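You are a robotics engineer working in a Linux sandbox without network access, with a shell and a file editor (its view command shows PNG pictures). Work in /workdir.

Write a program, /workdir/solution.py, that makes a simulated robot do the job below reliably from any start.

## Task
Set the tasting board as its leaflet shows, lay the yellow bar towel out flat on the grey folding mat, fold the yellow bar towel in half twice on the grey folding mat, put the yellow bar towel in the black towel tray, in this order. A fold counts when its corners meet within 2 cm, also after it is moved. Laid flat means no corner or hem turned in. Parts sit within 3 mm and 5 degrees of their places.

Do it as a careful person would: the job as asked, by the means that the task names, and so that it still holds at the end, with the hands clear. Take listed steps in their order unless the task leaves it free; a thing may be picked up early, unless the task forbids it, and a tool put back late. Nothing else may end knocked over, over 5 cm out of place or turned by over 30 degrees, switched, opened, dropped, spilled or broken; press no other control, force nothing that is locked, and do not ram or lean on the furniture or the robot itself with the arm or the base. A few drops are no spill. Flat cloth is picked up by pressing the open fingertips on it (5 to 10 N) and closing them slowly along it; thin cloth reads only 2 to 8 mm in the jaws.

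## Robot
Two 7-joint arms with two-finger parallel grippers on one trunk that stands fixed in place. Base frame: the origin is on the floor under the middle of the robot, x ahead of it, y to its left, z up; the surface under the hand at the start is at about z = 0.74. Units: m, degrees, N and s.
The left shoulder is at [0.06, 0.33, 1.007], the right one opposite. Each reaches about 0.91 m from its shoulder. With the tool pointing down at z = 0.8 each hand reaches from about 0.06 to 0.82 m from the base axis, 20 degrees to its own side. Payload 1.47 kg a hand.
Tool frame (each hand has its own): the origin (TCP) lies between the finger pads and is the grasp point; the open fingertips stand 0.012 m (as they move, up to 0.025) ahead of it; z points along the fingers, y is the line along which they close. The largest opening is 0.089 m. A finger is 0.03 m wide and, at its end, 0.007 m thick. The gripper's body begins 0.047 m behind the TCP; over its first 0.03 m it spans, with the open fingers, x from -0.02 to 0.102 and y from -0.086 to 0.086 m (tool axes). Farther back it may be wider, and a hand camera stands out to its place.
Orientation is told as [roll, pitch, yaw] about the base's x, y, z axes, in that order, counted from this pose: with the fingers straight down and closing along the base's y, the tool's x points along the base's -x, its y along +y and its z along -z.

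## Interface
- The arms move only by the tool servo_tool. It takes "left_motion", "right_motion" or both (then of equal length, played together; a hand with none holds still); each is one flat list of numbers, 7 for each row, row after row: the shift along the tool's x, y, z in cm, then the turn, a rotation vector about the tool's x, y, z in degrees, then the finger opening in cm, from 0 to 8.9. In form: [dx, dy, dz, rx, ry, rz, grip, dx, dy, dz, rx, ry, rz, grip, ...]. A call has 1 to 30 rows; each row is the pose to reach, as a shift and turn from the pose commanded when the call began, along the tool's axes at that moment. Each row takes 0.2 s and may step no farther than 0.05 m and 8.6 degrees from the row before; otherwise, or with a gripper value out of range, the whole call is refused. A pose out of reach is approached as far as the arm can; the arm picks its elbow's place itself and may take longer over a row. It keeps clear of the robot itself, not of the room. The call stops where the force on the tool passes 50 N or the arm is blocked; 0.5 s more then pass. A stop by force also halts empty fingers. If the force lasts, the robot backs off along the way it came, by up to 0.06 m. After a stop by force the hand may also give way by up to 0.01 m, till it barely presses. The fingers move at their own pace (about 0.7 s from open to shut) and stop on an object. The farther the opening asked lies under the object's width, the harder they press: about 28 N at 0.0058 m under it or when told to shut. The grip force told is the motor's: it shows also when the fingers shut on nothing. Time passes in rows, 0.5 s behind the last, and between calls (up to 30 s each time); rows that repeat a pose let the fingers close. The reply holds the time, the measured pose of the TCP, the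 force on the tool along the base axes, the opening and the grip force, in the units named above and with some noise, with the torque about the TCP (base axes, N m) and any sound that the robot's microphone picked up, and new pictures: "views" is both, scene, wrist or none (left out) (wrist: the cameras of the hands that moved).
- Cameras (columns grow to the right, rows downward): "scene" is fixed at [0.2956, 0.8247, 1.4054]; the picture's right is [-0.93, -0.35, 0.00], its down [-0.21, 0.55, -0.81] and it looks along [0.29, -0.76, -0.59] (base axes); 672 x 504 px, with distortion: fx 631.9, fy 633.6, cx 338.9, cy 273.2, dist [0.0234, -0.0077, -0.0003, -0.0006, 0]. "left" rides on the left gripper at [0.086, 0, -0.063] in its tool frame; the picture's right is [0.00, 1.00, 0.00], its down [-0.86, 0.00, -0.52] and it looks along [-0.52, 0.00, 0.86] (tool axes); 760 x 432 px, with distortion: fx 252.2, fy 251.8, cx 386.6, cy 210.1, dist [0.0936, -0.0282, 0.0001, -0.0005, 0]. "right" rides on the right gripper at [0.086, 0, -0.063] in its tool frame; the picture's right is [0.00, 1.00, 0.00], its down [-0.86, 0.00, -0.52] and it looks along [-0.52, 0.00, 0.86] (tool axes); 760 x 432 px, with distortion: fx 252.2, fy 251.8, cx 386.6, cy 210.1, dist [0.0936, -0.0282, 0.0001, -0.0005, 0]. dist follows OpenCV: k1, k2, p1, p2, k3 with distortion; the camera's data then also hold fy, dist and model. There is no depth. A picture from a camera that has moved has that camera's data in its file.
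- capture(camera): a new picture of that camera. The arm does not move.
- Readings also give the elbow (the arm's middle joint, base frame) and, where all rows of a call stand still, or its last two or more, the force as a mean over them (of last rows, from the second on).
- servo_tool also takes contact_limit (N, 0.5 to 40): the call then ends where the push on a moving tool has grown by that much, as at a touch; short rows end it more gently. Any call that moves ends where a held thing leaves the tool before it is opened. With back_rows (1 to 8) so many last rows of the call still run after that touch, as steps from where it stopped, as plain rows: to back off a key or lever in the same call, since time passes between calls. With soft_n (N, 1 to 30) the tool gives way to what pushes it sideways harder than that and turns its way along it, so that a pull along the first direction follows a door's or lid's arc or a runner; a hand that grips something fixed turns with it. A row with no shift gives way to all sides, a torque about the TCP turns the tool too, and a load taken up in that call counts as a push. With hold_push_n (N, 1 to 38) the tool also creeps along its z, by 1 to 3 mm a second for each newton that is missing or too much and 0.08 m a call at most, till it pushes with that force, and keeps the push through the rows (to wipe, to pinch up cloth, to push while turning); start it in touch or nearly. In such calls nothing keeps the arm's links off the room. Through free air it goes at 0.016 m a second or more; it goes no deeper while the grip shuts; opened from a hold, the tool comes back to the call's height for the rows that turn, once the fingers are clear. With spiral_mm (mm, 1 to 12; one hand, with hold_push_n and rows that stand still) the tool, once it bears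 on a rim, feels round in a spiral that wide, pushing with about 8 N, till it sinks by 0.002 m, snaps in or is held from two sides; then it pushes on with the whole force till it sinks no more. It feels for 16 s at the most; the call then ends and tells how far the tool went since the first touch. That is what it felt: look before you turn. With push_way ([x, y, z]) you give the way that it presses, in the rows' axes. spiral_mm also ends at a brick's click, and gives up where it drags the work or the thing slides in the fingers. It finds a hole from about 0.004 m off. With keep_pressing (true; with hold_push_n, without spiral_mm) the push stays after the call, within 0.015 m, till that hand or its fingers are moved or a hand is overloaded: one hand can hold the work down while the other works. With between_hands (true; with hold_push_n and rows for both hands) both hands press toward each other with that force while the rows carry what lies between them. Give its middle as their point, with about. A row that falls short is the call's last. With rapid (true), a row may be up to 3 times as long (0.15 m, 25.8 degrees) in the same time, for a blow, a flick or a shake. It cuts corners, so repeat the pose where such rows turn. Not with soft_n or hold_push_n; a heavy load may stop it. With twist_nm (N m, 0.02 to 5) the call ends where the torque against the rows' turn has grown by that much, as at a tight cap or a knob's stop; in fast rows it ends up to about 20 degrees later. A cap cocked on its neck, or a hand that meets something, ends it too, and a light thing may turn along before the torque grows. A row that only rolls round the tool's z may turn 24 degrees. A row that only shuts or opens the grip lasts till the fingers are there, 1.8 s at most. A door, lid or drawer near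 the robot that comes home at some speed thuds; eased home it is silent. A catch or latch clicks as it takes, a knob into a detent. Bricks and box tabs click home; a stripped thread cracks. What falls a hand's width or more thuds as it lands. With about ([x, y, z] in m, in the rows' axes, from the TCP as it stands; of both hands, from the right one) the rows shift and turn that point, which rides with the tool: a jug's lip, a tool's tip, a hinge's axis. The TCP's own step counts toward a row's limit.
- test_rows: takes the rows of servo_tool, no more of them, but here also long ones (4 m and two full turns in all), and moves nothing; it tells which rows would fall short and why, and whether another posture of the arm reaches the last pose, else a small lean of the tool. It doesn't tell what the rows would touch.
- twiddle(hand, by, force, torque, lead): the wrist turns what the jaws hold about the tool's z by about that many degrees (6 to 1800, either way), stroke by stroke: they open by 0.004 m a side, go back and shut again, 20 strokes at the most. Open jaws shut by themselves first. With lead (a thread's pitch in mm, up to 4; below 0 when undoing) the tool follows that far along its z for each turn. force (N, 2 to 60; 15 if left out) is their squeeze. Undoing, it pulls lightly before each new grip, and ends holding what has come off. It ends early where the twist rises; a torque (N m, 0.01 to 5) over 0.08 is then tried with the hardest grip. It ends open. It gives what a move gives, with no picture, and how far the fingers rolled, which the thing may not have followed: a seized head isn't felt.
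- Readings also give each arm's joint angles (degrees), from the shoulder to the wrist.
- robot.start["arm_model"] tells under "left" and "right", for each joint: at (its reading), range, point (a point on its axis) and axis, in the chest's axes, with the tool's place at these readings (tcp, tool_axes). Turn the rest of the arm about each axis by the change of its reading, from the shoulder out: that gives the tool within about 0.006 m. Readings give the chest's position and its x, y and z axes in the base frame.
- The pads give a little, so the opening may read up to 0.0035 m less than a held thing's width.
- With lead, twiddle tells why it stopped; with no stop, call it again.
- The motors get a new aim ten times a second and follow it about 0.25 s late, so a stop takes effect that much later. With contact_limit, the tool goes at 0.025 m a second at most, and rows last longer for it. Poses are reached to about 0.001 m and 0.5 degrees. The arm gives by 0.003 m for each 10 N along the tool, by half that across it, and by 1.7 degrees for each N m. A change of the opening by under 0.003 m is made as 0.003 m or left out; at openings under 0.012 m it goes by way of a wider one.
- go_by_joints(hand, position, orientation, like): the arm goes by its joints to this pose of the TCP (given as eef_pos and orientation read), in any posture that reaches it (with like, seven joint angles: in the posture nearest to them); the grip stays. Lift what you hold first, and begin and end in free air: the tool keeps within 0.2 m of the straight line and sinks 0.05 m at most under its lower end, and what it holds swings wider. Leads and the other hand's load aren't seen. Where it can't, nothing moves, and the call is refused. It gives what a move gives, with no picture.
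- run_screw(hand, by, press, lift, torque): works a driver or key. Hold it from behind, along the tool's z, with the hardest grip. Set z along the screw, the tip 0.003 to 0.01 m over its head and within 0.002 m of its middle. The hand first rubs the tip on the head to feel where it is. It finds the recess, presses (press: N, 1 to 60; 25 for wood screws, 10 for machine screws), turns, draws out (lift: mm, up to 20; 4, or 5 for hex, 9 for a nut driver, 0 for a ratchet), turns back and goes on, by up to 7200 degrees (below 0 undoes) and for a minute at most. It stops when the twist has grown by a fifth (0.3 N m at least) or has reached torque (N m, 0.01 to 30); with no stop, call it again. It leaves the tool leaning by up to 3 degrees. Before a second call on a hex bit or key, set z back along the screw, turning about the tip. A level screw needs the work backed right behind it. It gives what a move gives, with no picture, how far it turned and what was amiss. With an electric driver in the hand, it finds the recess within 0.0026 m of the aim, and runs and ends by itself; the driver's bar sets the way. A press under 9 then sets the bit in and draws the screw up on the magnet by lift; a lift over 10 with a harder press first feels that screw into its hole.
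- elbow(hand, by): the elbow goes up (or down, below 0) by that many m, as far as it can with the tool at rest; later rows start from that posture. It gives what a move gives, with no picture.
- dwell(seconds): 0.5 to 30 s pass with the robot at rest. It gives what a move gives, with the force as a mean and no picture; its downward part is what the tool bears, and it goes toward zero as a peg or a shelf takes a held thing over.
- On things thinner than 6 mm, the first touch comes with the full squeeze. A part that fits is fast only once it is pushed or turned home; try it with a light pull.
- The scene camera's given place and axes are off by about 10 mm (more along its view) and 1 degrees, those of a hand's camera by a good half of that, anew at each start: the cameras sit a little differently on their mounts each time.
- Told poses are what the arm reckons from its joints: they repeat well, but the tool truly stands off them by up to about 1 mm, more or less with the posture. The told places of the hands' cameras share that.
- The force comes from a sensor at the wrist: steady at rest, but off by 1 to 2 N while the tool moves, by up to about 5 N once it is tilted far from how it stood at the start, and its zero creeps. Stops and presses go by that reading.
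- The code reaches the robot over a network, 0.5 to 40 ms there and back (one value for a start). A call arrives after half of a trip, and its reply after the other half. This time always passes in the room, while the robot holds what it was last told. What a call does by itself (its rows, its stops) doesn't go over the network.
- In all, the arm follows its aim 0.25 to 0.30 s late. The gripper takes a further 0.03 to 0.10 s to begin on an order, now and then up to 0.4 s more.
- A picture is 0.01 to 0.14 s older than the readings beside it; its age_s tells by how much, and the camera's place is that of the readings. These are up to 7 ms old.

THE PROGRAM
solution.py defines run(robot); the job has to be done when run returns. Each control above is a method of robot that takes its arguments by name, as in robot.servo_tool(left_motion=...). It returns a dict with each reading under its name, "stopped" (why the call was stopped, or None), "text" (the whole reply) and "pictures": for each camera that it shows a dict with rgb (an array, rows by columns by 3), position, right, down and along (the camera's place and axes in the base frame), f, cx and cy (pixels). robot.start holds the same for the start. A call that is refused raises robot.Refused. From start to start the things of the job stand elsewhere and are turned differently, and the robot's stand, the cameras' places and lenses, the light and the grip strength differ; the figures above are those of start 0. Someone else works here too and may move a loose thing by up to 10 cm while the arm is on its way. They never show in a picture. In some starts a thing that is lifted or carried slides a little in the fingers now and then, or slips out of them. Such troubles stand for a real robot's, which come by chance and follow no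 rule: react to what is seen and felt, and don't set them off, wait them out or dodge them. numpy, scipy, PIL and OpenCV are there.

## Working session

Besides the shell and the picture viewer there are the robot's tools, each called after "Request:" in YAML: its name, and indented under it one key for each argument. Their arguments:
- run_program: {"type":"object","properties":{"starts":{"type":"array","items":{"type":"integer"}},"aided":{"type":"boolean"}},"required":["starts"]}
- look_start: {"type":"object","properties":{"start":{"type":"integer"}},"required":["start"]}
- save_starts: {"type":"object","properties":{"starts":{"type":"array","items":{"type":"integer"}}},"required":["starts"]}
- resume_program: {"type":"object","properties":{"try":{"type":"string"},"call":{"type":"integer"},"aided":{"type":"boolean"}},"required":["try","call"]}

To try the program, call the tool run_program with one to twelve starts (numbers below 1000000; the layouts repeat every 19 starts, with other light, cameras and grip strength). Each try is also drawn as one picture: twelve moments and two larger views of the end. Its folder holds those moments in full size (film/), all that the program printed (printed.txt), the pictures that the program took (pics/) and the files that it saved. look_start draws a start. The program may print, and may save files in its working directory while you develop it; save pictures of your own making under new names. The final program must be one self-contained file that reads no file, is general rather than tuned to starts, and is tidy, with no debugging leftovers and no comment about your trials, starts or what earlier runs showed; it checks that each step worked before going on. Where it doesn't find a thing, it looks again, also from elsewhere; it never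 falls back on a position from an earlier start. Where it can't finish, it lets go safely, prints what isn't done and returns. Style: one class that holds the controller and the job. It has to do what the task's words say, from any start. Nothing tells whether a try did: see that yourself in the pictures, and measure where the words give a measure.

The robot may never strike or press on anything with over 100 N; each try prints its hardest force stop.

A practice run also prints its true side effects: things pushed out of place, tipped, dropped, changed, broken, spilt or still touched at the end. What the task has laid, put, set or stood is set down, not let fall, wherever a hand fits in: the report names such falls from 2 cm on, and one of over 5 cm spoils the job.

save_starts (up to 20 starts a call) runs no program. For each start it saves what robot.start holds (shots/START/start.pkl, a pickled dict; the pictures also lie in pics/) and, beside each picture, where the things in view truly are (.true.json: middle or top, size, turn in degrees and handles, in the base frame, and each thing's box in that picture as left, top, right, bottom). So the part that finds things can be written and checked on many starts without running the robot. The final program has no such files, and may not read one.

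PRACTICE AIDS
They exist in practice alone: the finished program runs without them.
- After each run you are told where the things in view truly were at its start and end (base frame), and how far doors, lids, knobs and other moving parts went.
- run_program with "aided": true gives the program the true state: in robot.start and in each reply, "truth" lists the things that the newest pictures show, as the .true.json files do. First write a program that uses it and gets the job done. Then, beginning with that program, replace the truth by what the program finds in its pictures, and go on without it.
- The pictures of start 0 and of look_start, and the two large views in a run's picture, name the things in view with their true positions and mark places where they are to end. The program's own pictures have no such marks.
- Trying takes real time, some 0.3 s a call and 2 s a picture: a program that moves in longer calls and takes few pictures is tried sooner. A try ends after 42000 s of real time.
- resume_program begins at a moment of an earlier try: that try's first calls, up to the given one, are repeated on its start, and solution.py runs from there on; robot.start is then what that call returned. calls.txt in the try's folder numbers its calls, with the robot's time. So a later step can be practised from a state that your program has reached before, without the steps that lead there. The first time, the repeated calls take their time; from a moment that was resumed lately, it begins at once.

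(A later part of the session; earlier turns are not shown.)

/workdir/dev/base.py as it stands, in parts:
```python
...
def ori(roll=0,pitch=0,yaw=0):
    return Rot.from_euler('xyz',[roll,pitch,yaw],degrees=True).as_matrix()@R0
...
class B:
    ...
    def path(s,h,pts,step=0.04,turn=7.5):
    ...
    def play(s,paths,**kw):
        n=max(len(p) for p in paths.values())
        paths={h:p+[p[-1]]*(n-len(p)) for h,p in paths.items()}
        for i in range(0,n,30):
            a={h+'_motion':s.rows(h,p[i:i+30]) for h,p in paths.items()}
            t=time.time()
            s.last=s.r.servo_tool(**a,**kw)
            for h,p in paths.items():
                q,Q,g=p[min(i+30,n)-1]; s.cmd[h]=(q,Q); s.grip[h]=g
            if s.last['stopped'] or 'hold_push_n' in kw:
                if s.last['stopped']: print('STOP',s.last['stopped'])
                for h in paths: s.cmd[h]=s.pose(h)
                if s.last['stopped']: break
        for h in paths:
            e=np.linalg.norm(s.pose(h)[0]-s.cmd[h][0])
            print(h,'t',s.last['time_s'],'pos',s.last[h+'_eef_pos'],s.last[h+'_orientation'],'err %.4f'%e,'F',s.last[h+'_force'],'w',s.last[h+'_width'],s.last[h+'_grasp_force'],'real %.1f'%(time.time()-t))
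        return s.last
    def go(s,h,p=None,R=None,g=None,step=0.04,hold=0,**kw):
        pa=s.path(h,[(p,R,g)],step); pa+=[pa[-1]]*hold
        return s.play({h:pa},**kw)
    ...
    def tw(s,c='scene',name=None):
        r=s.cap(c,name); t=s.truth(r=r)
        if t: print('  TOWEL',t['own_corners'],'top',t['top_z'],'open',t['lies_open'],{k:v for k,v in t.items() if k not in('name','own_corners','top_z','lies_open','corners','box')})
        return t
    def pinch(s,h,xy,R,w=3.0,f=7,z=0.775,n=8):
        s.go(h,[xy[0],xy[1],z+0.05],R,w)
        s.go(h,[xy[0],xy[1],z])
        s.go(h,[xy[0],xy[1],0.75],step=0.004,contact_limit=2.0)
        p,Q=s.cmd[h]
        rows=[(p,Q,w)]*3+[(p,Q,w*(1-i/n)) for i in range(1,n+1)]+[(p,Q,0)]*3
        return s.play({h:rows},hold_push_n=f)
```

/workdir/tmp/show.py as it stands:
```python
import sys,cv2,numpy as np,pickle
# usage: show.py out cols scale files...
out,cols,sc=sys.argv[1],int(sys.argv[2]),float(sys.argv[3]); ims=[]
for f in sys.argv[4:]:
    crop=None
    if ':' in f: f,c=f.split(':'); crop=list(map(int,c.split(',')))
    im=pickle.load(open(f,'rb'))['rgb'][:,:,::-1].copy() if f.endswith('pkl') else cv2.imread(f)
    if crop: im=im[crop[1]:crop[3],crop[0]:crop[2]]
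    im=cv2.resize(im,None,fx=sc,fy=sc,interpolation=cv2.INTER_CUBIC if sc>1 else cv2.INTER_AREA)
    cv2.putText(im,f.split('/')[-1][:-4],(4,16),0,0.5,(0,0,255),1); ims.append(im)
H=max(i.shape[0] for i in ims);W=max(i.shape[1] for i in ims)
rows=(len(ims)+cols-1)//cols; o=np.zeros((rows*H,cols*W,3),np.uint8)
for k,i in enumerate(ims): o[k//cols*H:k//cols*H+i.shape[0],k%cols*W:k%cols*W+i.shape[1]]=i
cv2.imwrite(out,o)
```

View /workdir/tmp/a.png

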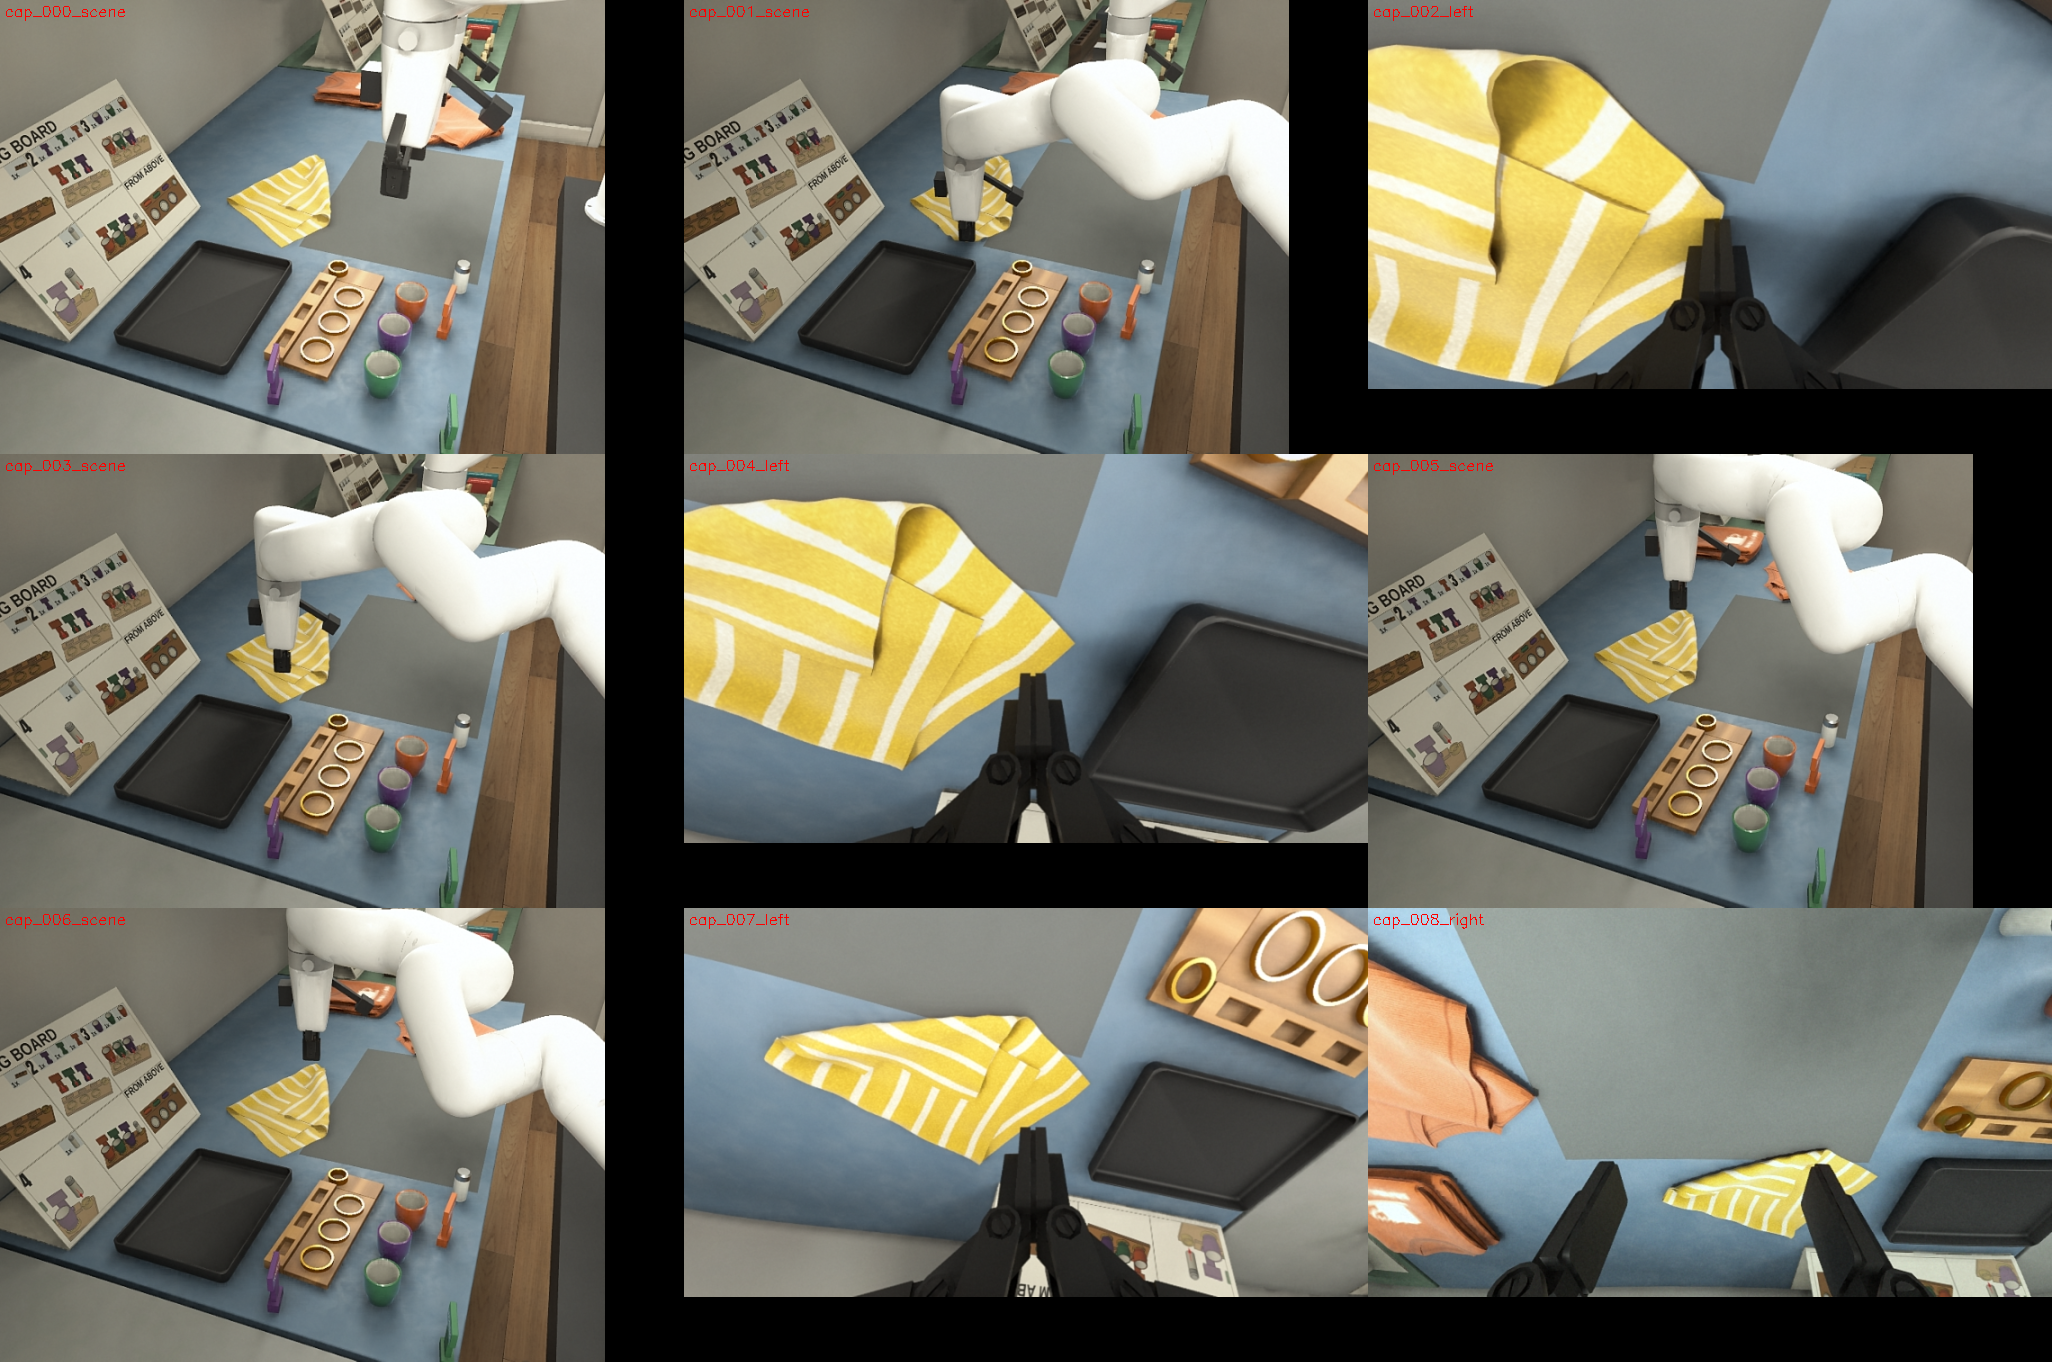

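```bash
cd /workdir; cat > solution.py <<'E'
import sys; sys.path.insert(0,'/workdir/dev')
from base import *
def run(robot):
    k=int(os.getcwd().split('start')[-1])//19
    b=B(robot)
    b.go('right',[0.40,-0.50,1.0])
    t=b.tw(); A=np.array(t['own_corners'][0])
    e1=np.array([np.cos(np.radians(-31)),np.sin(np.radians(-31))]); e2=np.array([e1[1],-e1[0]])
    d=(e1+e2)/2**.5; yaw=np.degrees(np.arctan2(d[1],d[0]))+90
    off,w,yw={0:(d*0.045,5,yaw),1:(d*0.055,7,yaw),2:(e1*0.02+e2*0.03,5,yaw-45+0),3:(d*0.025,6,yaw)}[k]
    if yw<-5: yw+=90; off=e1*0.03+e2*0.02
    b.pinch('left',A[:2]+off,ori(0,0,yw),w=w)
    b.tw('left')
    b.go('left',b.cmd['left'][0]+[0,0,0.06],step=0.02); b.tw('left')
    b.go('left',b.cmd['left'][0]+[0,-0.05,0.10],step=0.02); b.tw()
E
```

```text
(no output)
```

Request:
run_program:
  starts: [0,19,38,57]
  aided: true

```text
start 0: the program ran to its end; ended at 16 s after 11 calls; force stops 0; side effects: bar towel is still touched; picture: runs/004_start0/film.png
truly, at the start (base frame, m): tasting board middle [0.52, 0.165, 0.752], turned -94.0 degrees; orange tasting cup middle [0.397, 0.114, 0.766], turned 87.0 degrees; orange name sign middle [0.336, 0.132, 0.78], turned -95.0 degrees; green tasting cup middle [0.402, 0.278, 0.766], turned 32.0 degrees; green name sign middle [0.297, 0.345, 0.78], turned 101.0 degrees; purple tasting cup middle [0.405, 0.195, 0.766], turned 90.0 degrees; purple name sign middle [0.54, 0.342, 0.78], turned 102.0 degrees; cocoa shaker middle [0.329, 0.018, 0.769], turned 163.0 degrees; yellow bar towel middle [0.714, -0.174, 0.745], its own corners [[0.669, 0.013, 0.741], [0.736, -0.127, 0.743], [0.731, -0.258, 0.744], [0.666, -0.054, 0.742]], 44% lying open; grey folding mat top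 [0.47, -0.25, 0.74], turned 90.0 degrees; black towel tray inside top [0.72, 0.205, 0.744], turned 90.0 degrees; black towel tray middle [0.72, 0.205, 0.752], turned -90.0 degrees
truly, at the end (base frame, m): tasting board middle [0.52, 0.165, 0.752], turned -94.0 degrees; orange tasting cup middle [0.397, 0.114, 0.766], turned 87.0 degrees; orange name sign middle [0.336, 0.132, 0.78], turned -95.0 degrees; green tasting cup middle [0.402, 0.278, 0.766], turned 32.0 degrees; green name sign middle [0.297, 0.345, 0.78], turned 101.0 degrees; purple tasting cup middle [0.405, 0.195, 0.766], turned 90.0 degrees; purple name sign middle [0.54, 0.342, 0.78], turned 102.0 degrees; cocoa shaker middle [0.329, 0.018, 0.769], turned 163.0 degrees; yellow bar towel middle [0.702, -0.141, 0.755], its own corners [[0.684, -0.028, 0.79], [0.722, -0.092, 0.751], [0.717, -0.222, 0.743], [0.661, -0.042, 0.817]], 37% lying open; grey folding mat top [0.47, -0.25, 0.74], turned 90.0 degrees; black towel tray inside top [0.72, 0.205, 0.744], turned 90.0 degrees; black towel tray middle [0.72, 0.205, 0.752], turned -90.0 degrees; orange t-shirt middle [0.46, -0.655, 0.749], its own corners (two of the hem, then the upper outer ends) [[0.488, -0.639, 0.748], [0.566, -0.561, 0.755], [0.54, -0.879, 0.741], [0.561, -0.588, 0.748]], the middle of its top edge [0.584, -0.624, 0.742], 46% lying open; leaflet middle [0.984, 0.15, 0.873], turned -90.0 degrees
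right t 3.1 pos [0.3999, -0.4989, 0.9998] [-0.1, 0.0, -0.1] err 0.0011 F [0.5, -0.3, 0.1] w 0.0888 0.0 real 1.8
  TOWEL [[0.669, 0.013, 0.741], [0.736, -0.127, 0.743], [0.731, -0.258, 0.744], [0.666, -0.054, 0.742]] top 0.765 open 0.44 {'centre': [0.714, -0.174, 0.745]}
left t 6.7 pos [0.6803, -0.0314, 0.8261] [0.0, 0.1, 13.9] err 0.0014 F [0.1, 0.1, 0.3] w 0.05 0.0 real 2.0
left t 7.7 pos [0.6801, -0.0309, 0.7754] [0.1, 0.2, 14.0] err 0.0005 F [0.2, 0.0, 0.1] w 0.05 0.1 real 0.6
STOP stopped in row 5 (left hand): the force on the tool changed by as much as was asked; the commanded pose now lies on the row's line, as far along as the tool got
left t 9.2 pos [0.6809, -0.031, 0.7652] [-0.1, 0.1, 14.0] err 0.0000 F [0.0, 0.1, 0.9] w 0.05 0.1 real 2.8
left t 14.2 pos [0.6821, -0.0328, 0.7667] [-0.5, -0.1, 14.2] err 0.0000 F [0.2, -0.5, 6.6] w 0.0019 28.2 real 16.8
  TOWEL [[0.68, -0.016, 0.741], [0.731, -0.11, 0.743], [0.723, -0.241, 0.743], [0.664, -0.036, 0.746]] top 0.765 open 0.41 {'centre': [0.708, -0.157, 0.745]}
left t 15.3 pos [0.68, -0.0311, 0.8182] [0.0, 0.3, 14.2] err 0.0089 F [-0.2, 0.1, -1.3] w 0.0019 28.2 real 4.3
  TOWEL [[0.685, -0.02, 0.771], [0.725, -0.094, 0.745], [0.718, -0.225, 0.743], [0.662, -0.035, 0.799]] top 0.805 open 0.39 {'centre': [0.704, -0.142, 0.751]}
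left t 16.4 pos [0.6789, -0.0383, 0.837] [-0.2, 0.1, 14.2] err 0.1002 F [-0.2, -0.2, -0.1] w 0.0019 27.7 real 3.4
  TOWEL [[0.684, -0.028, 0.79], [0.722, -0.092, 0.751], [0.717, -0.222, 0.743], [0.661, -0.042, 0.817]] top 0.825 open 0.37 {'centre': [0.702, -0.141, 0.755]}

start 19: the program ran to its end; ended at 16 s after 11 calls; force stops 0; side effects: bar towel is still touched; picture: runs/004_start19/film.png
truly, at the start (base frame, m): tasting board middle [0.52, 0.165, 0.752], turned -94.0 degrees; orange tasting cup middle [0.397, 0.114, 0.766], turned 87.0 degrees; orange name sign middle [0.336, 0.132, 0.78], turned -95.0 degrees; green tasting cup middle [0.402, 0.278, 0.766], turned 32.0 degrees; green name sign middle [0.297, 0.345, 0.78], turned 101.0 degrees; purple tasting cup middle [0.405, 0.195, 0.766], turned 90.0 degrees; purple name sign middle [0.54, 0.342, 0.78], turned 102.0 degrees; cocoa shaker middle [0.329, 0.018, 0.769], turned 163.0 degrees; yellow bar towel middle [0.714, -0.174, 0.745], its own corners [[0.669, 0.013, 0.741], [0.736, -0.127, 0.743], [0.731, -0.258, 0.744], [0.666, -0.054, 0.742]], 44% lying open; grey folding mat top [0.47, -0.25, 0.74], turned 90.0 degrees; black towel tray inside top [0.72, 0.205, 0.744], turned 90.0 degrees; black towel tray middle [0.72, 0.205, 0.752], turned -90.0 degrees
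truly, at the end (base frame, m): tasting board middle [0.52, 0.165, 0.752], turned -94.0 degrees; orange tasting cup middle [0.397, 0.114, 0.766], turned 87.0 degrees; orange name sign middle [0.336, 0.132, 0.78], turned -95.0 degrees; green tasting cup middle [0.402, 0.278, 0.766], turned 32.0 degrees; green name sign middle [0.297, 0.345, 0.78], turned 101.0 degrees; purple tasting cup middle [0.405, 0.195, 0.766], turned 90.0 degrees; purple name sign middle [0.54, 0.342, 0.78], turned 102.0 degrees; cocoa shaker middle [0.329, 0.018, 0.769], turned 163.0 degrees; yellow bar towel middle [0.7, -0.138, 0.754], its own corners [[0.677, -0.021, 0.792], [0.718, -0.087, 0.746], [0.718, -0.22, 0.744], [0.674, -0.041, 0.817]], 37% lying open; grey folding mat top [0.47, -0.25, 0.74], turned 90.0 degrees; black towel tray inside top [0.72, 0.205, 0.744], turned 90.0 degrees; black towel tray middle [0.72, 0.205, 0.752], turned -90.0 degrees; orange t-shirt middle [0.46, -0.655, 0.749], its own corners (two of the hem, then the upper outer ends) [[0.488, -0.639, 0.748], [0.566, -0.561, 0.755], [0.54, -0.879, 0.741], [0.561, -0.588, 0.748]], the middle of its top edge [0.584, -0.624, 0.742], 46% lying open; leaflet middle [0.984, 0.15, 0.873], turned -90.0 degrees
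right t 2.2 pos [0.3982, -0.5003, 0.9999] [0.0, -0.2, 0.1] err 0.0018 F [0.1, -0.2, -0.2] w 0.0887 0.0 real 1.3
  TOWEL [[0.669, 0.013, 0.741], [0.736, -0.127, 0.743], [0.731, -0.258, 0.744], [0.666, -0.054, 0.742]] top 0.765 open 0.44 {'centre': [0.714, -0.174, 0.745]}
left t 6.5 pos [0.6809, -0.04, 0.8248] [-0.3, -0.2, 14.0] err 0.0015 F [-0.4, 0.4, 0.0] w 0.0699 0.0 real 2.5
left t 7.6 pos [0.6828, -0.0409, 0.7764] [-0.2, 0.0, 13.9] err 0.0016 F [-0.2, 0.1, 0.9] w 0.0699 0.0 real 0.7
STOP stopped in row 6 (left hand): the force on the tool changed by as much as was asked; the commanded pose now lies on the row's line, as far along as the tool got
left t 9.3 pos [0.6826, -0.0411, 0.7616] [-0.1, 0.1, 13.9] err 0.0000 F [-0.2, 0.0, 1.0] w 0.0699 0.1 real 3.3
left t 14.3 pos [0.6842, -0.0419, 0.7672] [-0.4, -0.4, 13.9] err 0.0000 F [0.2, -0.1, 7.3] w 0.0029 18.2 real 17.4
  TOWEL [[0.681, -0.026, 0.741], [0.729, -0.099, 0.743], [0.723, -0.23, 0.743], [0.676, -0.043, 0.763]] top 0.765 open 0.39 {'centre': [0.707, -0.147, 0.745]}
left t 15.5 pos [0.6812, -0.0399, 0.8203] [-0.1, -0.2, 13.9] err 0.0078 F [-0.5, 0.1, -0.3] w 0.0029 17.3 real 4.5
  TOWEL [[0.676, -0.021, 0.792], [0.718, -0.087, 0.746], [0.718, -0.22, 0.744], [0.673, -0.041, 0.816]] top 0.816 open 0.37 {'centre': [0.7, -0.138, 0.754]}
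left t 16.4 pos [0.6816, -0.04, 0.8211] [-0.2, -0.3, 13.9] err 0.1181 F [-0.2, -0.2, -0.1] w 0.0029 18.0 real 2.9
  TOWEL [[0.677, -0.021, 0.792], [0.718, -0.087, 0.746], [0.718, -0.22, 0.744], [0.674, -0.041, 0.817]] top 0.817 open 0.37 {'centre': [0.7, -0.138, 0.754]}

start 38: the program ran to its end; ended at 17 s after 11 calls; force stops 0; side effects: bar towel is still touched; picture: runs/004_start38/film.png
truly, at the start (base frame, m): tasting board middle [0.52, 0.164, 0.752], turned -94.0 degrees; orange tasting cup middle [0.397, 0.114, 0.766], turned 87.0 degrees; orange name sign middle [0.336, 0.132, 0.78], turned -95.0 degrees; green tasting cup middle [0.402, 0.278, 0.766], turned 32.0 degrees; green name sign middle [0.297, 0.344, 0.78], turned 101.0 degrees; purple tasting cup middle [0.405, 0.195, 0.766], turned 90.0 degrees; purple name sign middle [0.54, 0.342, 0.78], turned 102.0 degrees; cocoa shaker middle [0.329, 0.018, 0.769], turned 163.0 degrees; yellow bar towel middle [0.714, -0.174, 0.745], its own corners [[0.669, 0.012, 0.741], [0.736, -0.127, 0.743], [0.73, -0.258, 0.744], [0.666, -0.054, 0.742]], 44% lying open; grey folding mat top [0.47, -0.25, 0.74], turned 90.0 degrees; black towel tray inside top [0.72, 0.205, 0.744], turned 90.0 degrees; black towel tray middle [0.72, 0.205, 0.752], turned -90.0 degrees
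truly, at the end (base frame, m): tasting board middle [0.52, 0.164, 0.752], turned -94.0 degrees; orange tasting cup middle [0.397, 0.114, 0.766], turned 87.0 degrees; orange name sign middle [0.336, 0.132, 0.78], turned -95.0 degrees; green tasting cup middle [0.402, 0.278, 0.766], turned 32.0 degrees; green name sign middle [0.297, 0.344, 0.78], turned 101.0 degrees; purple tasting cup middle [0.405, 0.195, 0.766], turned 90.0 degrees; purple name sign middle [0.54, 0.342, 0.78], turned 102.0 degrees; cocoa shaker middle [0.329, 0.018, 0.769], turned 163.0 degrees; yellow bar towel middle [0.707, -0.168, 0.755], its own corners [[0.688, -0.014, 0.802], [0.725, -0.118, 0.745], [0.729, -0.25, 0.744], [0.668, -0.075, 0.815]], 40% lying open; grey folding mat top [0.47, -0.25, 0.74], turned 90.0 degrees; black towel tray inside top [0.72, 0.205, 0.744], turned 90.0 degrees; black towel tray middle [0.72, 0.205, 0.752], turned -90.0 degrees; orange t-shirt middle [0.46, -0.655, 0.749], its own corners (two of the hem, then the upper outer ends) [[0.488, -0.64, 0.748], [0.566, -0.561, 0.755], [0.54, -0.88, 0.741], [0.561, -0.588, 0.748]], the middle of its top edge [0.584, -0.625, 0.742], 46% lying open; leaflet middle [0.984, 0.15, 0.873], turned -90.0 degrees
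right t 2.6 pos [0.4, -0.5, 0.9999] [0.1, 0.0, 0.1] err 0.0001 F [-0.4, -0.2, 0.1] w 0.089 0.3 real 1.6
  TOWEL [[0.669, 0.012, 0.741], [0.736, -0.127, 0.743], [0.73, -0.258, 0.744], [0.666, -0.054, 0.742]] top 0.765 open 0.44 {'centre': [0.714, -0.174, 0.745]}
left t 6.0 pos [0.685, -0.0207, 0.8262] [-0.1, 0.1, 58.8] err 0.0013 F [0.0, -0.3, 0.0] w 0.0499 0.0 real 2.0
left t 7.8 pos [0.6849, -0.0208, 0.7758] [-0.1, 0.1, 58.8] err 0.0010 F [0.1, -0.1, 0.0] w 0.0499 0.1 real 1.0
STOP stopped in row 5 (left hand): the force on the tool changed by as much as was asked; the commanded pose now lies on the row's line, as far along as the tool got
left t 9.2 pos [0.6849, -0.0199, 0.765] [-0.1, 0.1, 58.8] err 0.0000 F [-0.1, -0.2, 0.8] w 0.0499 0.1 real 3.0
left t 14.2 pos [0.6865, -0.0209, 0.7665] [-0.3, 0.1, 59.1] err 0.0000 F [-0.2, 0.4, 6.4] w 0.0026 28.4 real 16.3
  TOWEL [[0.692, -0.001, 0.74], [0.734, -0.125, 0.743], [0.731, -0.257, 0.743], [0.664, -0.056, 0.756]] top 0.765 open 0.42 {'centre': [0.712, -0.173, 0.745]}
left t 15.6 pos [0.6853, -0.0206, 0.8214] [0.0, 0.2, 59.1] err 0.0052 F [0.3, -0.1, -0.1] w 0.0026 28.3 real 5.2
  TOWEL [[0.689, -0.006, 0.784], [0.728, -0.119, 0.743], [0.729, -0.251, 0.744], [0.67, -0.068, 0.799]] top 0.81 open 0.41 {'centre': [0.709, -0.168, 0.752]}
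left t 16.6 pos [0.6841, -0.029, 0.8393] [-0.1, 0.1, 59.1] err 0.0968 F [0.2, -0.1, -0.3] w 0.0026 27.6 real 3.4
  TOWEL [[0.688, -0.014, 0.802], [0.725, -0.118, 0.745], [0.729, -0.25, 0.744], [0.668, -0.075, 0.815]] top 0.828 open 0.4 {'centre': [0.707, -0.168, 0.755]}

start 57: the program ran to its end; ended at 21 s after 11 calls; force stops 0; side effects: bar towel is still touched; picture: runs/004_start57/film.png
truly, at the start (base frame, m): tasting board middle [0.52, 0.164, 0.752], turned -94.0 degrees; orange tasting cup middle [0.397, 0.114, 0.766], turned 87.0 degrees; orange name sign middle [0.336, 0.132, 0.78], turned -95.0 degrees; green tasting cup middle [0.402, 0.278, 0.766], turned 32.0 degrees; green name sign middle [0.297, 0.344, 0.78], turned 101.0 degrees; purple tasting cup middle [0.405, 0.195, 0.766], turned 90.0 degrees; purple name sign middle [0.54, 0.342, 0.78], turned 102.0 degrees; cocoa shaker middle [0.329, 0.018, 0.769], turned 163.0 degrees; yellow bar towel middle [0.714, -0.174, 0.745], its own corners [[0.669, 0.012, 0.741], [0.736, -0.127, 0.743], [0.73, -0.258, 0.744], [0.666, -0.054, 0.742]], 44% lying open; grey folding mat top [0.47, -0.25, 0.74], turned 90.0 degrees; black towel tray inside top [0.72, 0.205, 0.744], turned 90.0 degrees; black towel tray middle [0.72, 0.205, 0.752], turned -90.0 degrees
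truly, at the end (base frame, m): tasting board middle [0.52, 0.164, 0.752], turned -94.0 degrees; orange tasting cup middle [0.397, 0.114, 0.766], turned 87.0 degrees; orange name sign middle [0.336, 0.132, 0.78], turned -95.0 degrees; green tasting cup middle [0.402, 0.278, 0.766], turned 32.0 degrees; green name sign middle [0.297, 0.344, 0.78], turned 101.0 degrees; purple tasting cup middle [0.405, 0.195, 0.766], turned 90.0 degrees; purple name sign middle [0.54, 0.342, 0.78], turned 102.0 degrees; cocoa shaker middle [0.329, 0.018, 0.769], turned 163.0 degrees; yellow bar towel middle [0.697, -0.139, 0.761], its own corners [[0.678, -0.036, 0.857], [0.715, -0.089, 0.755], [0.718, -0.219, 0.744], [0.656, -0.051, 0.828]], 35% lying open; grey folding mat top [0.47, -0.25, 0.74], turned 90.0 degrees; black towel tray inside top [0.72, 0.205, 0.744], turned 90.0 degrees; black towel tray middle [0.72, 0.205, 0.752], turned -90.0 degrees; orange t-shirt middle [0.46, -0.655, 0.749], its own corners (two of the hem, then the upper outer ends) [[0.488, -0.64, 0.748], [0.566, -0.561, 0.755], [0.54, -0.88, 0.741], [0.561, -0.588, 0.748]], the middle of its top edge [0.584, -0.625, 0.742], 46% lying open; leaflet middle [0.984, 0.15, 0.873], turned -90.0 degrees
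right t 2.6 pos [0.4007, -0.5, 1.0] [0.2, 0.0, 0.1] err 0.0007 F [0.4, 0.9, 0.1] w 0.0888 0.1 real 1.6
  TOWEL [[0.669, 0.012, 0.741], [0.736, -0.127, 0.743], [0.73, -0.258, 0.744], [0.666, -0.054, 0.742]] top 0.765 open 0.44 {'centre': [0.714, -0.174, 0.745]}
left t 5.5 pos [0.6749, -0.0126, 0.8251] [0.1, -0.1, 14.0] err 0.0004 F [-0.1, -0.2, 0.4] w 0.0601 0.1 real 1.7
left t 6.5 pos [0.6753, -0.0126, 0.7751] [0.0, -0.1, 14.0] err 0.0004 F [-0.1, 0.3, 0.4] w 0.0601 0.1 real 0.6
STOP stopped in row 6 (left hand): the force on the tool changed by as much as was asked; the commanded pose now lies on the row's line, as far along as the tool got
left t 8.1 pos [0.6754, -0.0126, 0.7626] [0.0, -0.1, 14.0] err 0.0000 F [0.2, 0.1, 0.7] w 0.0601 0.2 real 2.7
left t 18.3 pos [0.6769, -0.0144, 0.7658] [-0.6, 0.0, 13.8] err 0.0000 F [0.0, -1.1, 6.3] w 0.0021 25.2 real 35.2
  TOWEL [[0.681, -0.013, 0.754], [0.732, -0.111, 0.743], [0.725, -0.243, 0.744], [0.663, -0.036, 0.742]] top 0.765 open 0.42 {'centre': [0.71, -0.158, 0.745]}
left t 19.8 pos [0.6753, -0.0137, 0.8199] [-0.2, 0.2, 13.9] err 0.0062 F [0.0, -0.2, 0.0] w 0.0021 25.2 real 5.1
  TOWEL [[0.679, -0.012, 0.808], [0.724, -0.092, 0.743], [0.72, -0.224, 0.744], [0.659, -0.029, 0.783]] top 0.818 open 0.4 {'centre': [0.703, -0.14, 0.75]}
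left t 21.2 pos [0.6741, -0.0379, 0.8689] [-0.3, 0.2, 13.9] err 0.0628 F [0.0, -0.1, -0.1] w 0.0021 24.9 real 4.6
  TOWEL [[0.678, -0.036, 0.857], [0.715, -0.089, 0.756], [0.718, -0.219, 0.744], [0.656, -0.051, 0.828]] top 0.866 open 0.35 {'centre': [0.698, -0.139, 0.761]}
```

```bash
cd /workdir; RS=$(ls -d runs/* | tail -4); for R in $RS; do echo $R; tail -7 $R/printed.txt; done; python3 tmp/show.py tmp/a.png 3 0.85 $(for R in $RS; do ls $R/cap_00[123]*; done)
```

```text
runs/004_start0
left t 9.2 pos [0.6809, -0.031, 0.7652] [-0.1, 0.1, 14.0] err 0.0000 F [0.0, 0.1, 0.9] w 0.05 0.1 real 2.8
left t 14.2 pos [0.6821, -0.0328, 0.7667] [-0.5, -0.1, 14.2] err 0.0000 F [0.2, -0.5, 6.6] w 0.0019 28.2 real 16.8
  TOWEL [[0.68, -0.016, 0.741], [0.731, -0.11, 0.743], [0.723, -0.241, 0.743], [0.664, -0.036, 0.746]] top 0.765 open 0.41 {'centre': [0.708, -0.157, 0.745]}
left t 15.3 pos [0.68, -0.0311, 0.8182] [0.0, 0.3, 14.2] err 0.0089 F [-0.2, 0.1, -1.3] w 0.0019 28.2 real 4.3
  TOWEL [[0.685, -0.02, 0.771], [0.725, -0.094, 0.745], [0.718, -0.225, 0.743], [0.662, -0.035, 0.799]] top 0.805 open 0.39 {'centre': [0.704, -0.142, 0.751]}
left t 16.4 pos [0.6789, -0.0383, 0.837] [-0.2, 0.1, 14.2] err 0.1002 F [-0.2, -0.2, -0.1] w 0.0019 27.7 real 3.4
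  TOWEL [[0.684, -0.028, 0.79], [0.722, -0.092, 0.751], [0.717, -0.222, 0.743], [0.661, -0.042, 0.817]] top 0.825 open 0.37 {'centre': [0.702, -0.141, 0.755]}
runs/004_start19
left t 9.3 pos [0.6826, -0.0411, 0.7616] [-0.1, 0.1, 13.9] err 0.0000 F [-0.2, 0.0, 1.0] w 0.0699 0.1 real 3.3
left t 14.3 pos [0.6842, -0.0419, 0.7672] [-0.4, -0.4, 13.9] err 0.0000 F [0.2, -0.1, 7.3] w 0.0029 18.2 real 17.4
  TOWEL [[0.681, -0.026, 0.741], [0.729, -0.099, 0.743], [0.723, -0.23, 0.743], [0.676, -0.043, 0.763]] top 0.765 open 0.39 {'centre': [0.707, -0.147, 0.745]}
left t 15.5 pos [0.6812, -0.0399, 0.8203] [-0.1, -0.2, 13.9] err 0.0078 F [-0.5, 0.1, -0.3] w 0.0029 17.3 real 4.5
  TOWEL [[0.676, -0.021, 0.792], [0.718, -0.087, 0.746], [0.718, -0.22, 0.744], [0.673, -0.041, 0.816]] top 0.816 open 0.37 {'centre': [0.7, -0.138, 0.754]}
left t 16.4 pos [0.6816, -0.04, 0.8211] [-0.2, -0.3, 13.9] err 0.1181 F [-0.2, -0.2, -0.1] w 0.0029 18.0 real 2.9
  TOWEL [[0.677, -0.021, 0.792], [0.718, -0.087, 0.746], [0.718, -0.22, 0.744], [0.674, -0.041, 0.817]] top 0.817 open 0.37 {'centre': [0.7, -0.138, 0.754]}
runs/004_start38
left t 9.2 pos [0.6849, -0.0199, 0.765] [-0.1, 0.1, 58.8] err 0.0000 F [-0.1, -0.2, 0.8] w 0.0499 0.1 real 3.0
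left t 14.2 pos [0.6865, -0.0209, 0.7665] [-0.3, 0.1, 59.1] err 0.0000 F [-0.2, 0.4, 6.4] w 0.0026 28.4 real 16.3
  TOWEL [[0.692, -0.001, 0.74], [0.734, -0.125, 0.743], [0.731, -0.257, 0.743], [0.664, -0.056, 0.756]] top 0.765 open 0.42 {'centre': [0.712, -0.173, 0.745]}
left t 15.6 pos [0.6853, -0.0206, 0.8214] [0.0, 0.2, 59.1] err 0.0052 F [0.3, -0.1, -0.1] w 0.0026 28.3 real 5.2
  TOWEL [[0.689, -0.006, 0.784], [0.728, -0.119, 0.743], [0.729, -0.251, 0.744], [0.67, -0.068, 0.799]] top 0.81 open 0.41 {'centre': [0.709, -0.168, 0.752]}
left t 16.6 pos [0.6841, -0.029, 0.8393] [-0.1, 0.1, 59.1] err 0.0968 F [0.2, -0.1, -0.3] w 0.0026 27.6 real 3.4
  TOWEL [[0.688, -0.014, 0.802], [0.725, -0.118, 0.745], [0.729, -0.25, 0.744], [0.668, -0.075, 0.815]] top 0.828 open 0.4 {'centre': [0.707, -0.168, 0.755]}
runs/004_start57
left t 8.1 pos [0.6754, -0.0126, 0.7626] [0.0, -0.1, 14.0] err 0.0000 F [0.2, 0.1, 0.7] w 0.0601 0.2 real 2.7
left t 18.3 pos [0.6769, -0.0144, 0.7658] [-0.6, 0.0, 13.8] err 0.0000 F [0.0, -1.1, 6.3] w 0.0021 25.2 real 35.2
  TOWEL [[0.681, -0.013, 0.754], [0.732, -0.111, 0.743], [0.725, -0.243, 0.744], [0.663, -0.036, 0.742]] top 0.765 open 0.42 {'centre': [0.71, -0.158, 0.745]}
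left t 19.8 pos [0.6753, -0.0137, 0.8199] [-0.2, 0.2, 13.9] err 0.0062 F [0.0, -0.2, 0.0] w 0.0021 25.2 real 5.1
  TOWEL [[0.679, -0.012, 0.808], [0.724, -0.092, 0.743], [0.72, -0.224, 0.744], [0.659, -0.029, 0.783]] top 0.818 open 0.4 {'centre': [0.703, -0.14, 0.75]}
left t 21.2 pos [0.6741, -0.0379, 0.8689] [-0.3, 0.2, 13.9] err 0.0628 F [0.0, -0.1, -0.1] w 0.0021 24.9 real 4.6
  TOWEL [[0.678, -0.036, 0.857], [0.715, -0.089, 0.756], [0.718, -0.219, 0.744], [0.656, -0.051, 0.828]] top 0.866 open 0.35 {'centre': [0.698, -0.139, 0.761]}
```

View /workdir/tmp/a.png

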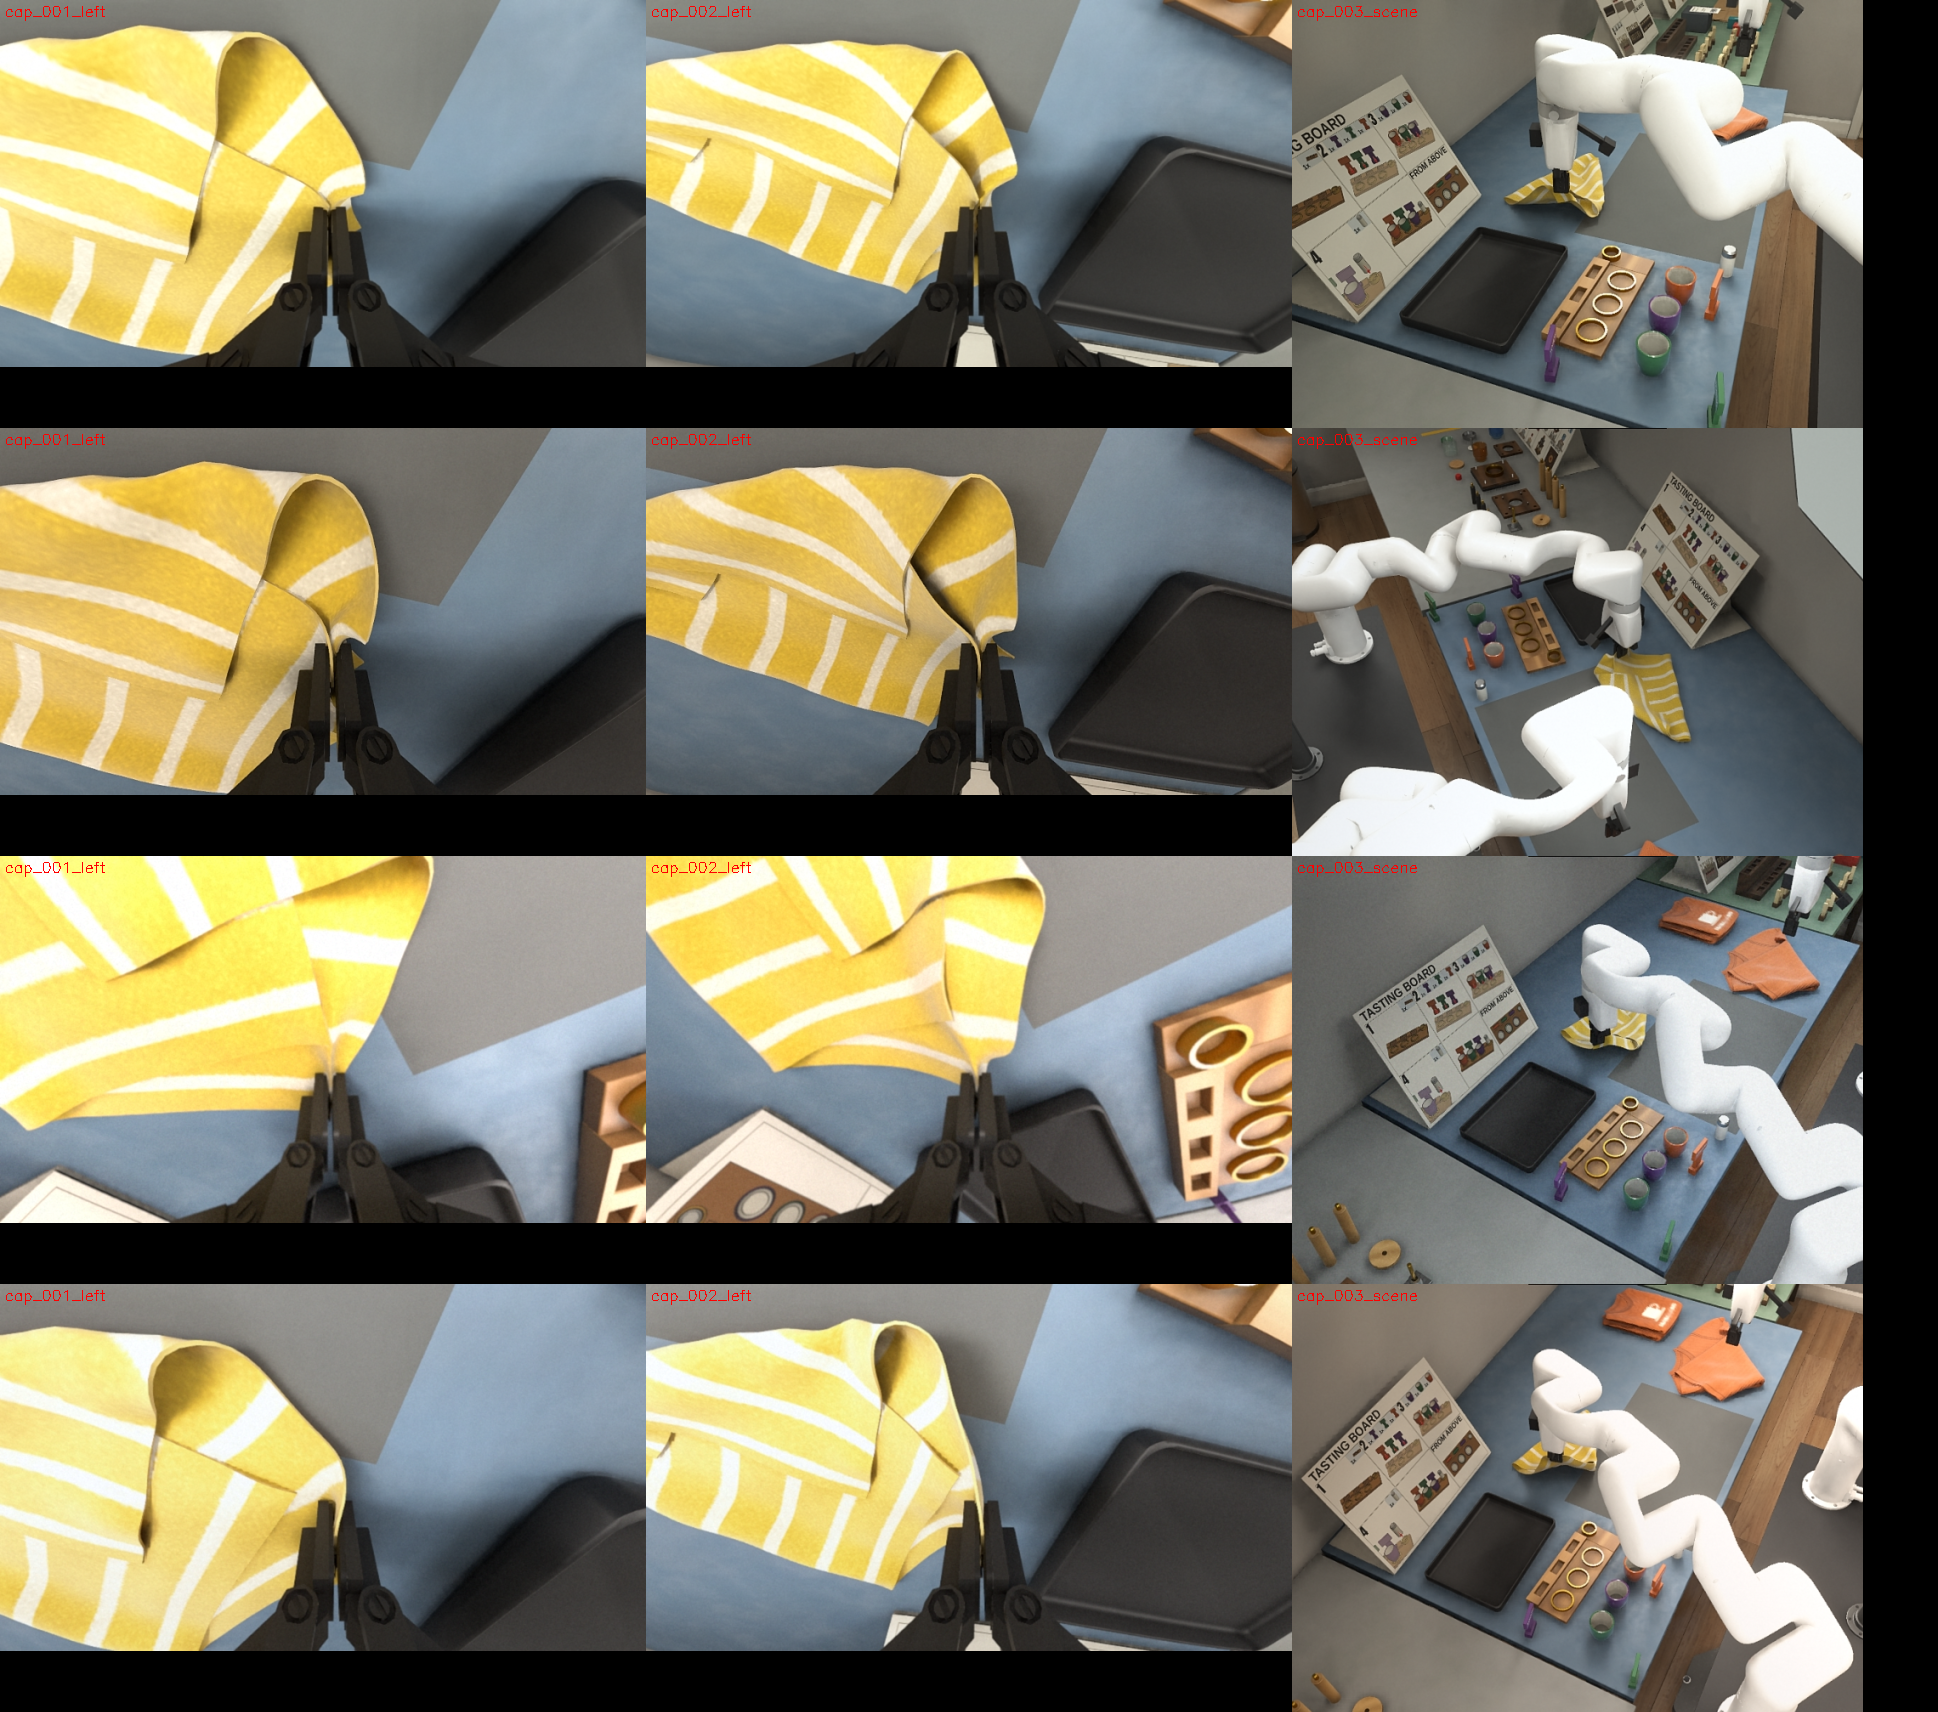

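```bash
cd /workdir; sed -i "s/^            if s.last\['stopped'\] or 'hold_push_n' in kw:/            short=[h for h in paths if np.linalg.norm(s.pose(h)[0]-s.cmd[h][0])>0.015 or np.degrees(Rot.from_matrix(s.pose(h)[1].T@s.cmd[h][1]).magnitude())>2]\n            for h in short:\n                print('SHORT',h,s.cmd[h][0],[l for l in s.last['text'].split('\\\\n') if ':' not in l or len(l)>110]); s.cmd[h]=s.pose(h)\n&/" dev/base.py
cat > solution.py <<'E'
import sys; sys.path.insert(0,'/workdir/dev')
from base import *
import builtins
def run(robot):
    k=int(os.getcwd().split('start')[-1])//19
    b=B(robot)
    b.go('right',[0.40,-0.55,1.0])
    t=b.tw(); A=np.array(t['own_corners'][0])
    e1=np.array([np.cos(np.radians(-31)),np.sin(np.radians(-31))]); e2=np.array([e1[1],-e1[0]])
    d=(e1+e2)/2**.5; yaw=np.degrees(np.arctan2(d[1],d[0]))+90
    b.pinch('left',A[:2]+d*0.022,ori(0,0,yaw),w=5.5)
    b.go('left',b.cmd['left'][0]+[-0.02,0,0.05],step=0.02)
    b.go('left',[0.60,-0.06,1.0],ori(0,-25,0),step=0.03); b.tw()
    b.go('left',[0.53,-0.12,1.28],ori(0,-60,0),step=0.03,hold=5); b.tw()
    b.go('right',[0.25,-0.40,1.0],ori(0,-60,45)); b.tw('right')
    b.go('right',[0.55,-0.50,1.0],ori(0,-60,90)); b.tw('right')
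    b.go('right',[0.30,-0.60,1.1],ori(0,0,0))
    print('LAY')
    b.go('left',[0.66,-0.16,1.25],ori(0,-70,0),step=0.03,hold=2)
    b.go('left',[0.28,-0.10,0.80],ori(0,-20,0),step=0.03); b.tw()
    b.go('left',[0.26,-0.10,0.775],ori(0,0,0),step=0.03)
    b.go('left',g=5,hold=3)
    b.go('left',[0.3,0.0,1.05]); b.go('left',[0.3,0.3,1.05]); b.tw()
    b.go('right',[0.50,-0.2,1.05],ori(0,15,0),g=8.9); b.tw('right')
E
cat > tmp/last.sh <<'E'
ls -d /workdir/runs/$(ls /workdir/runs | tail -1 | cut -d_ -f1)_* | sort -V
E
chmod +x tmp/last.sh
```

```text
(no output)
```

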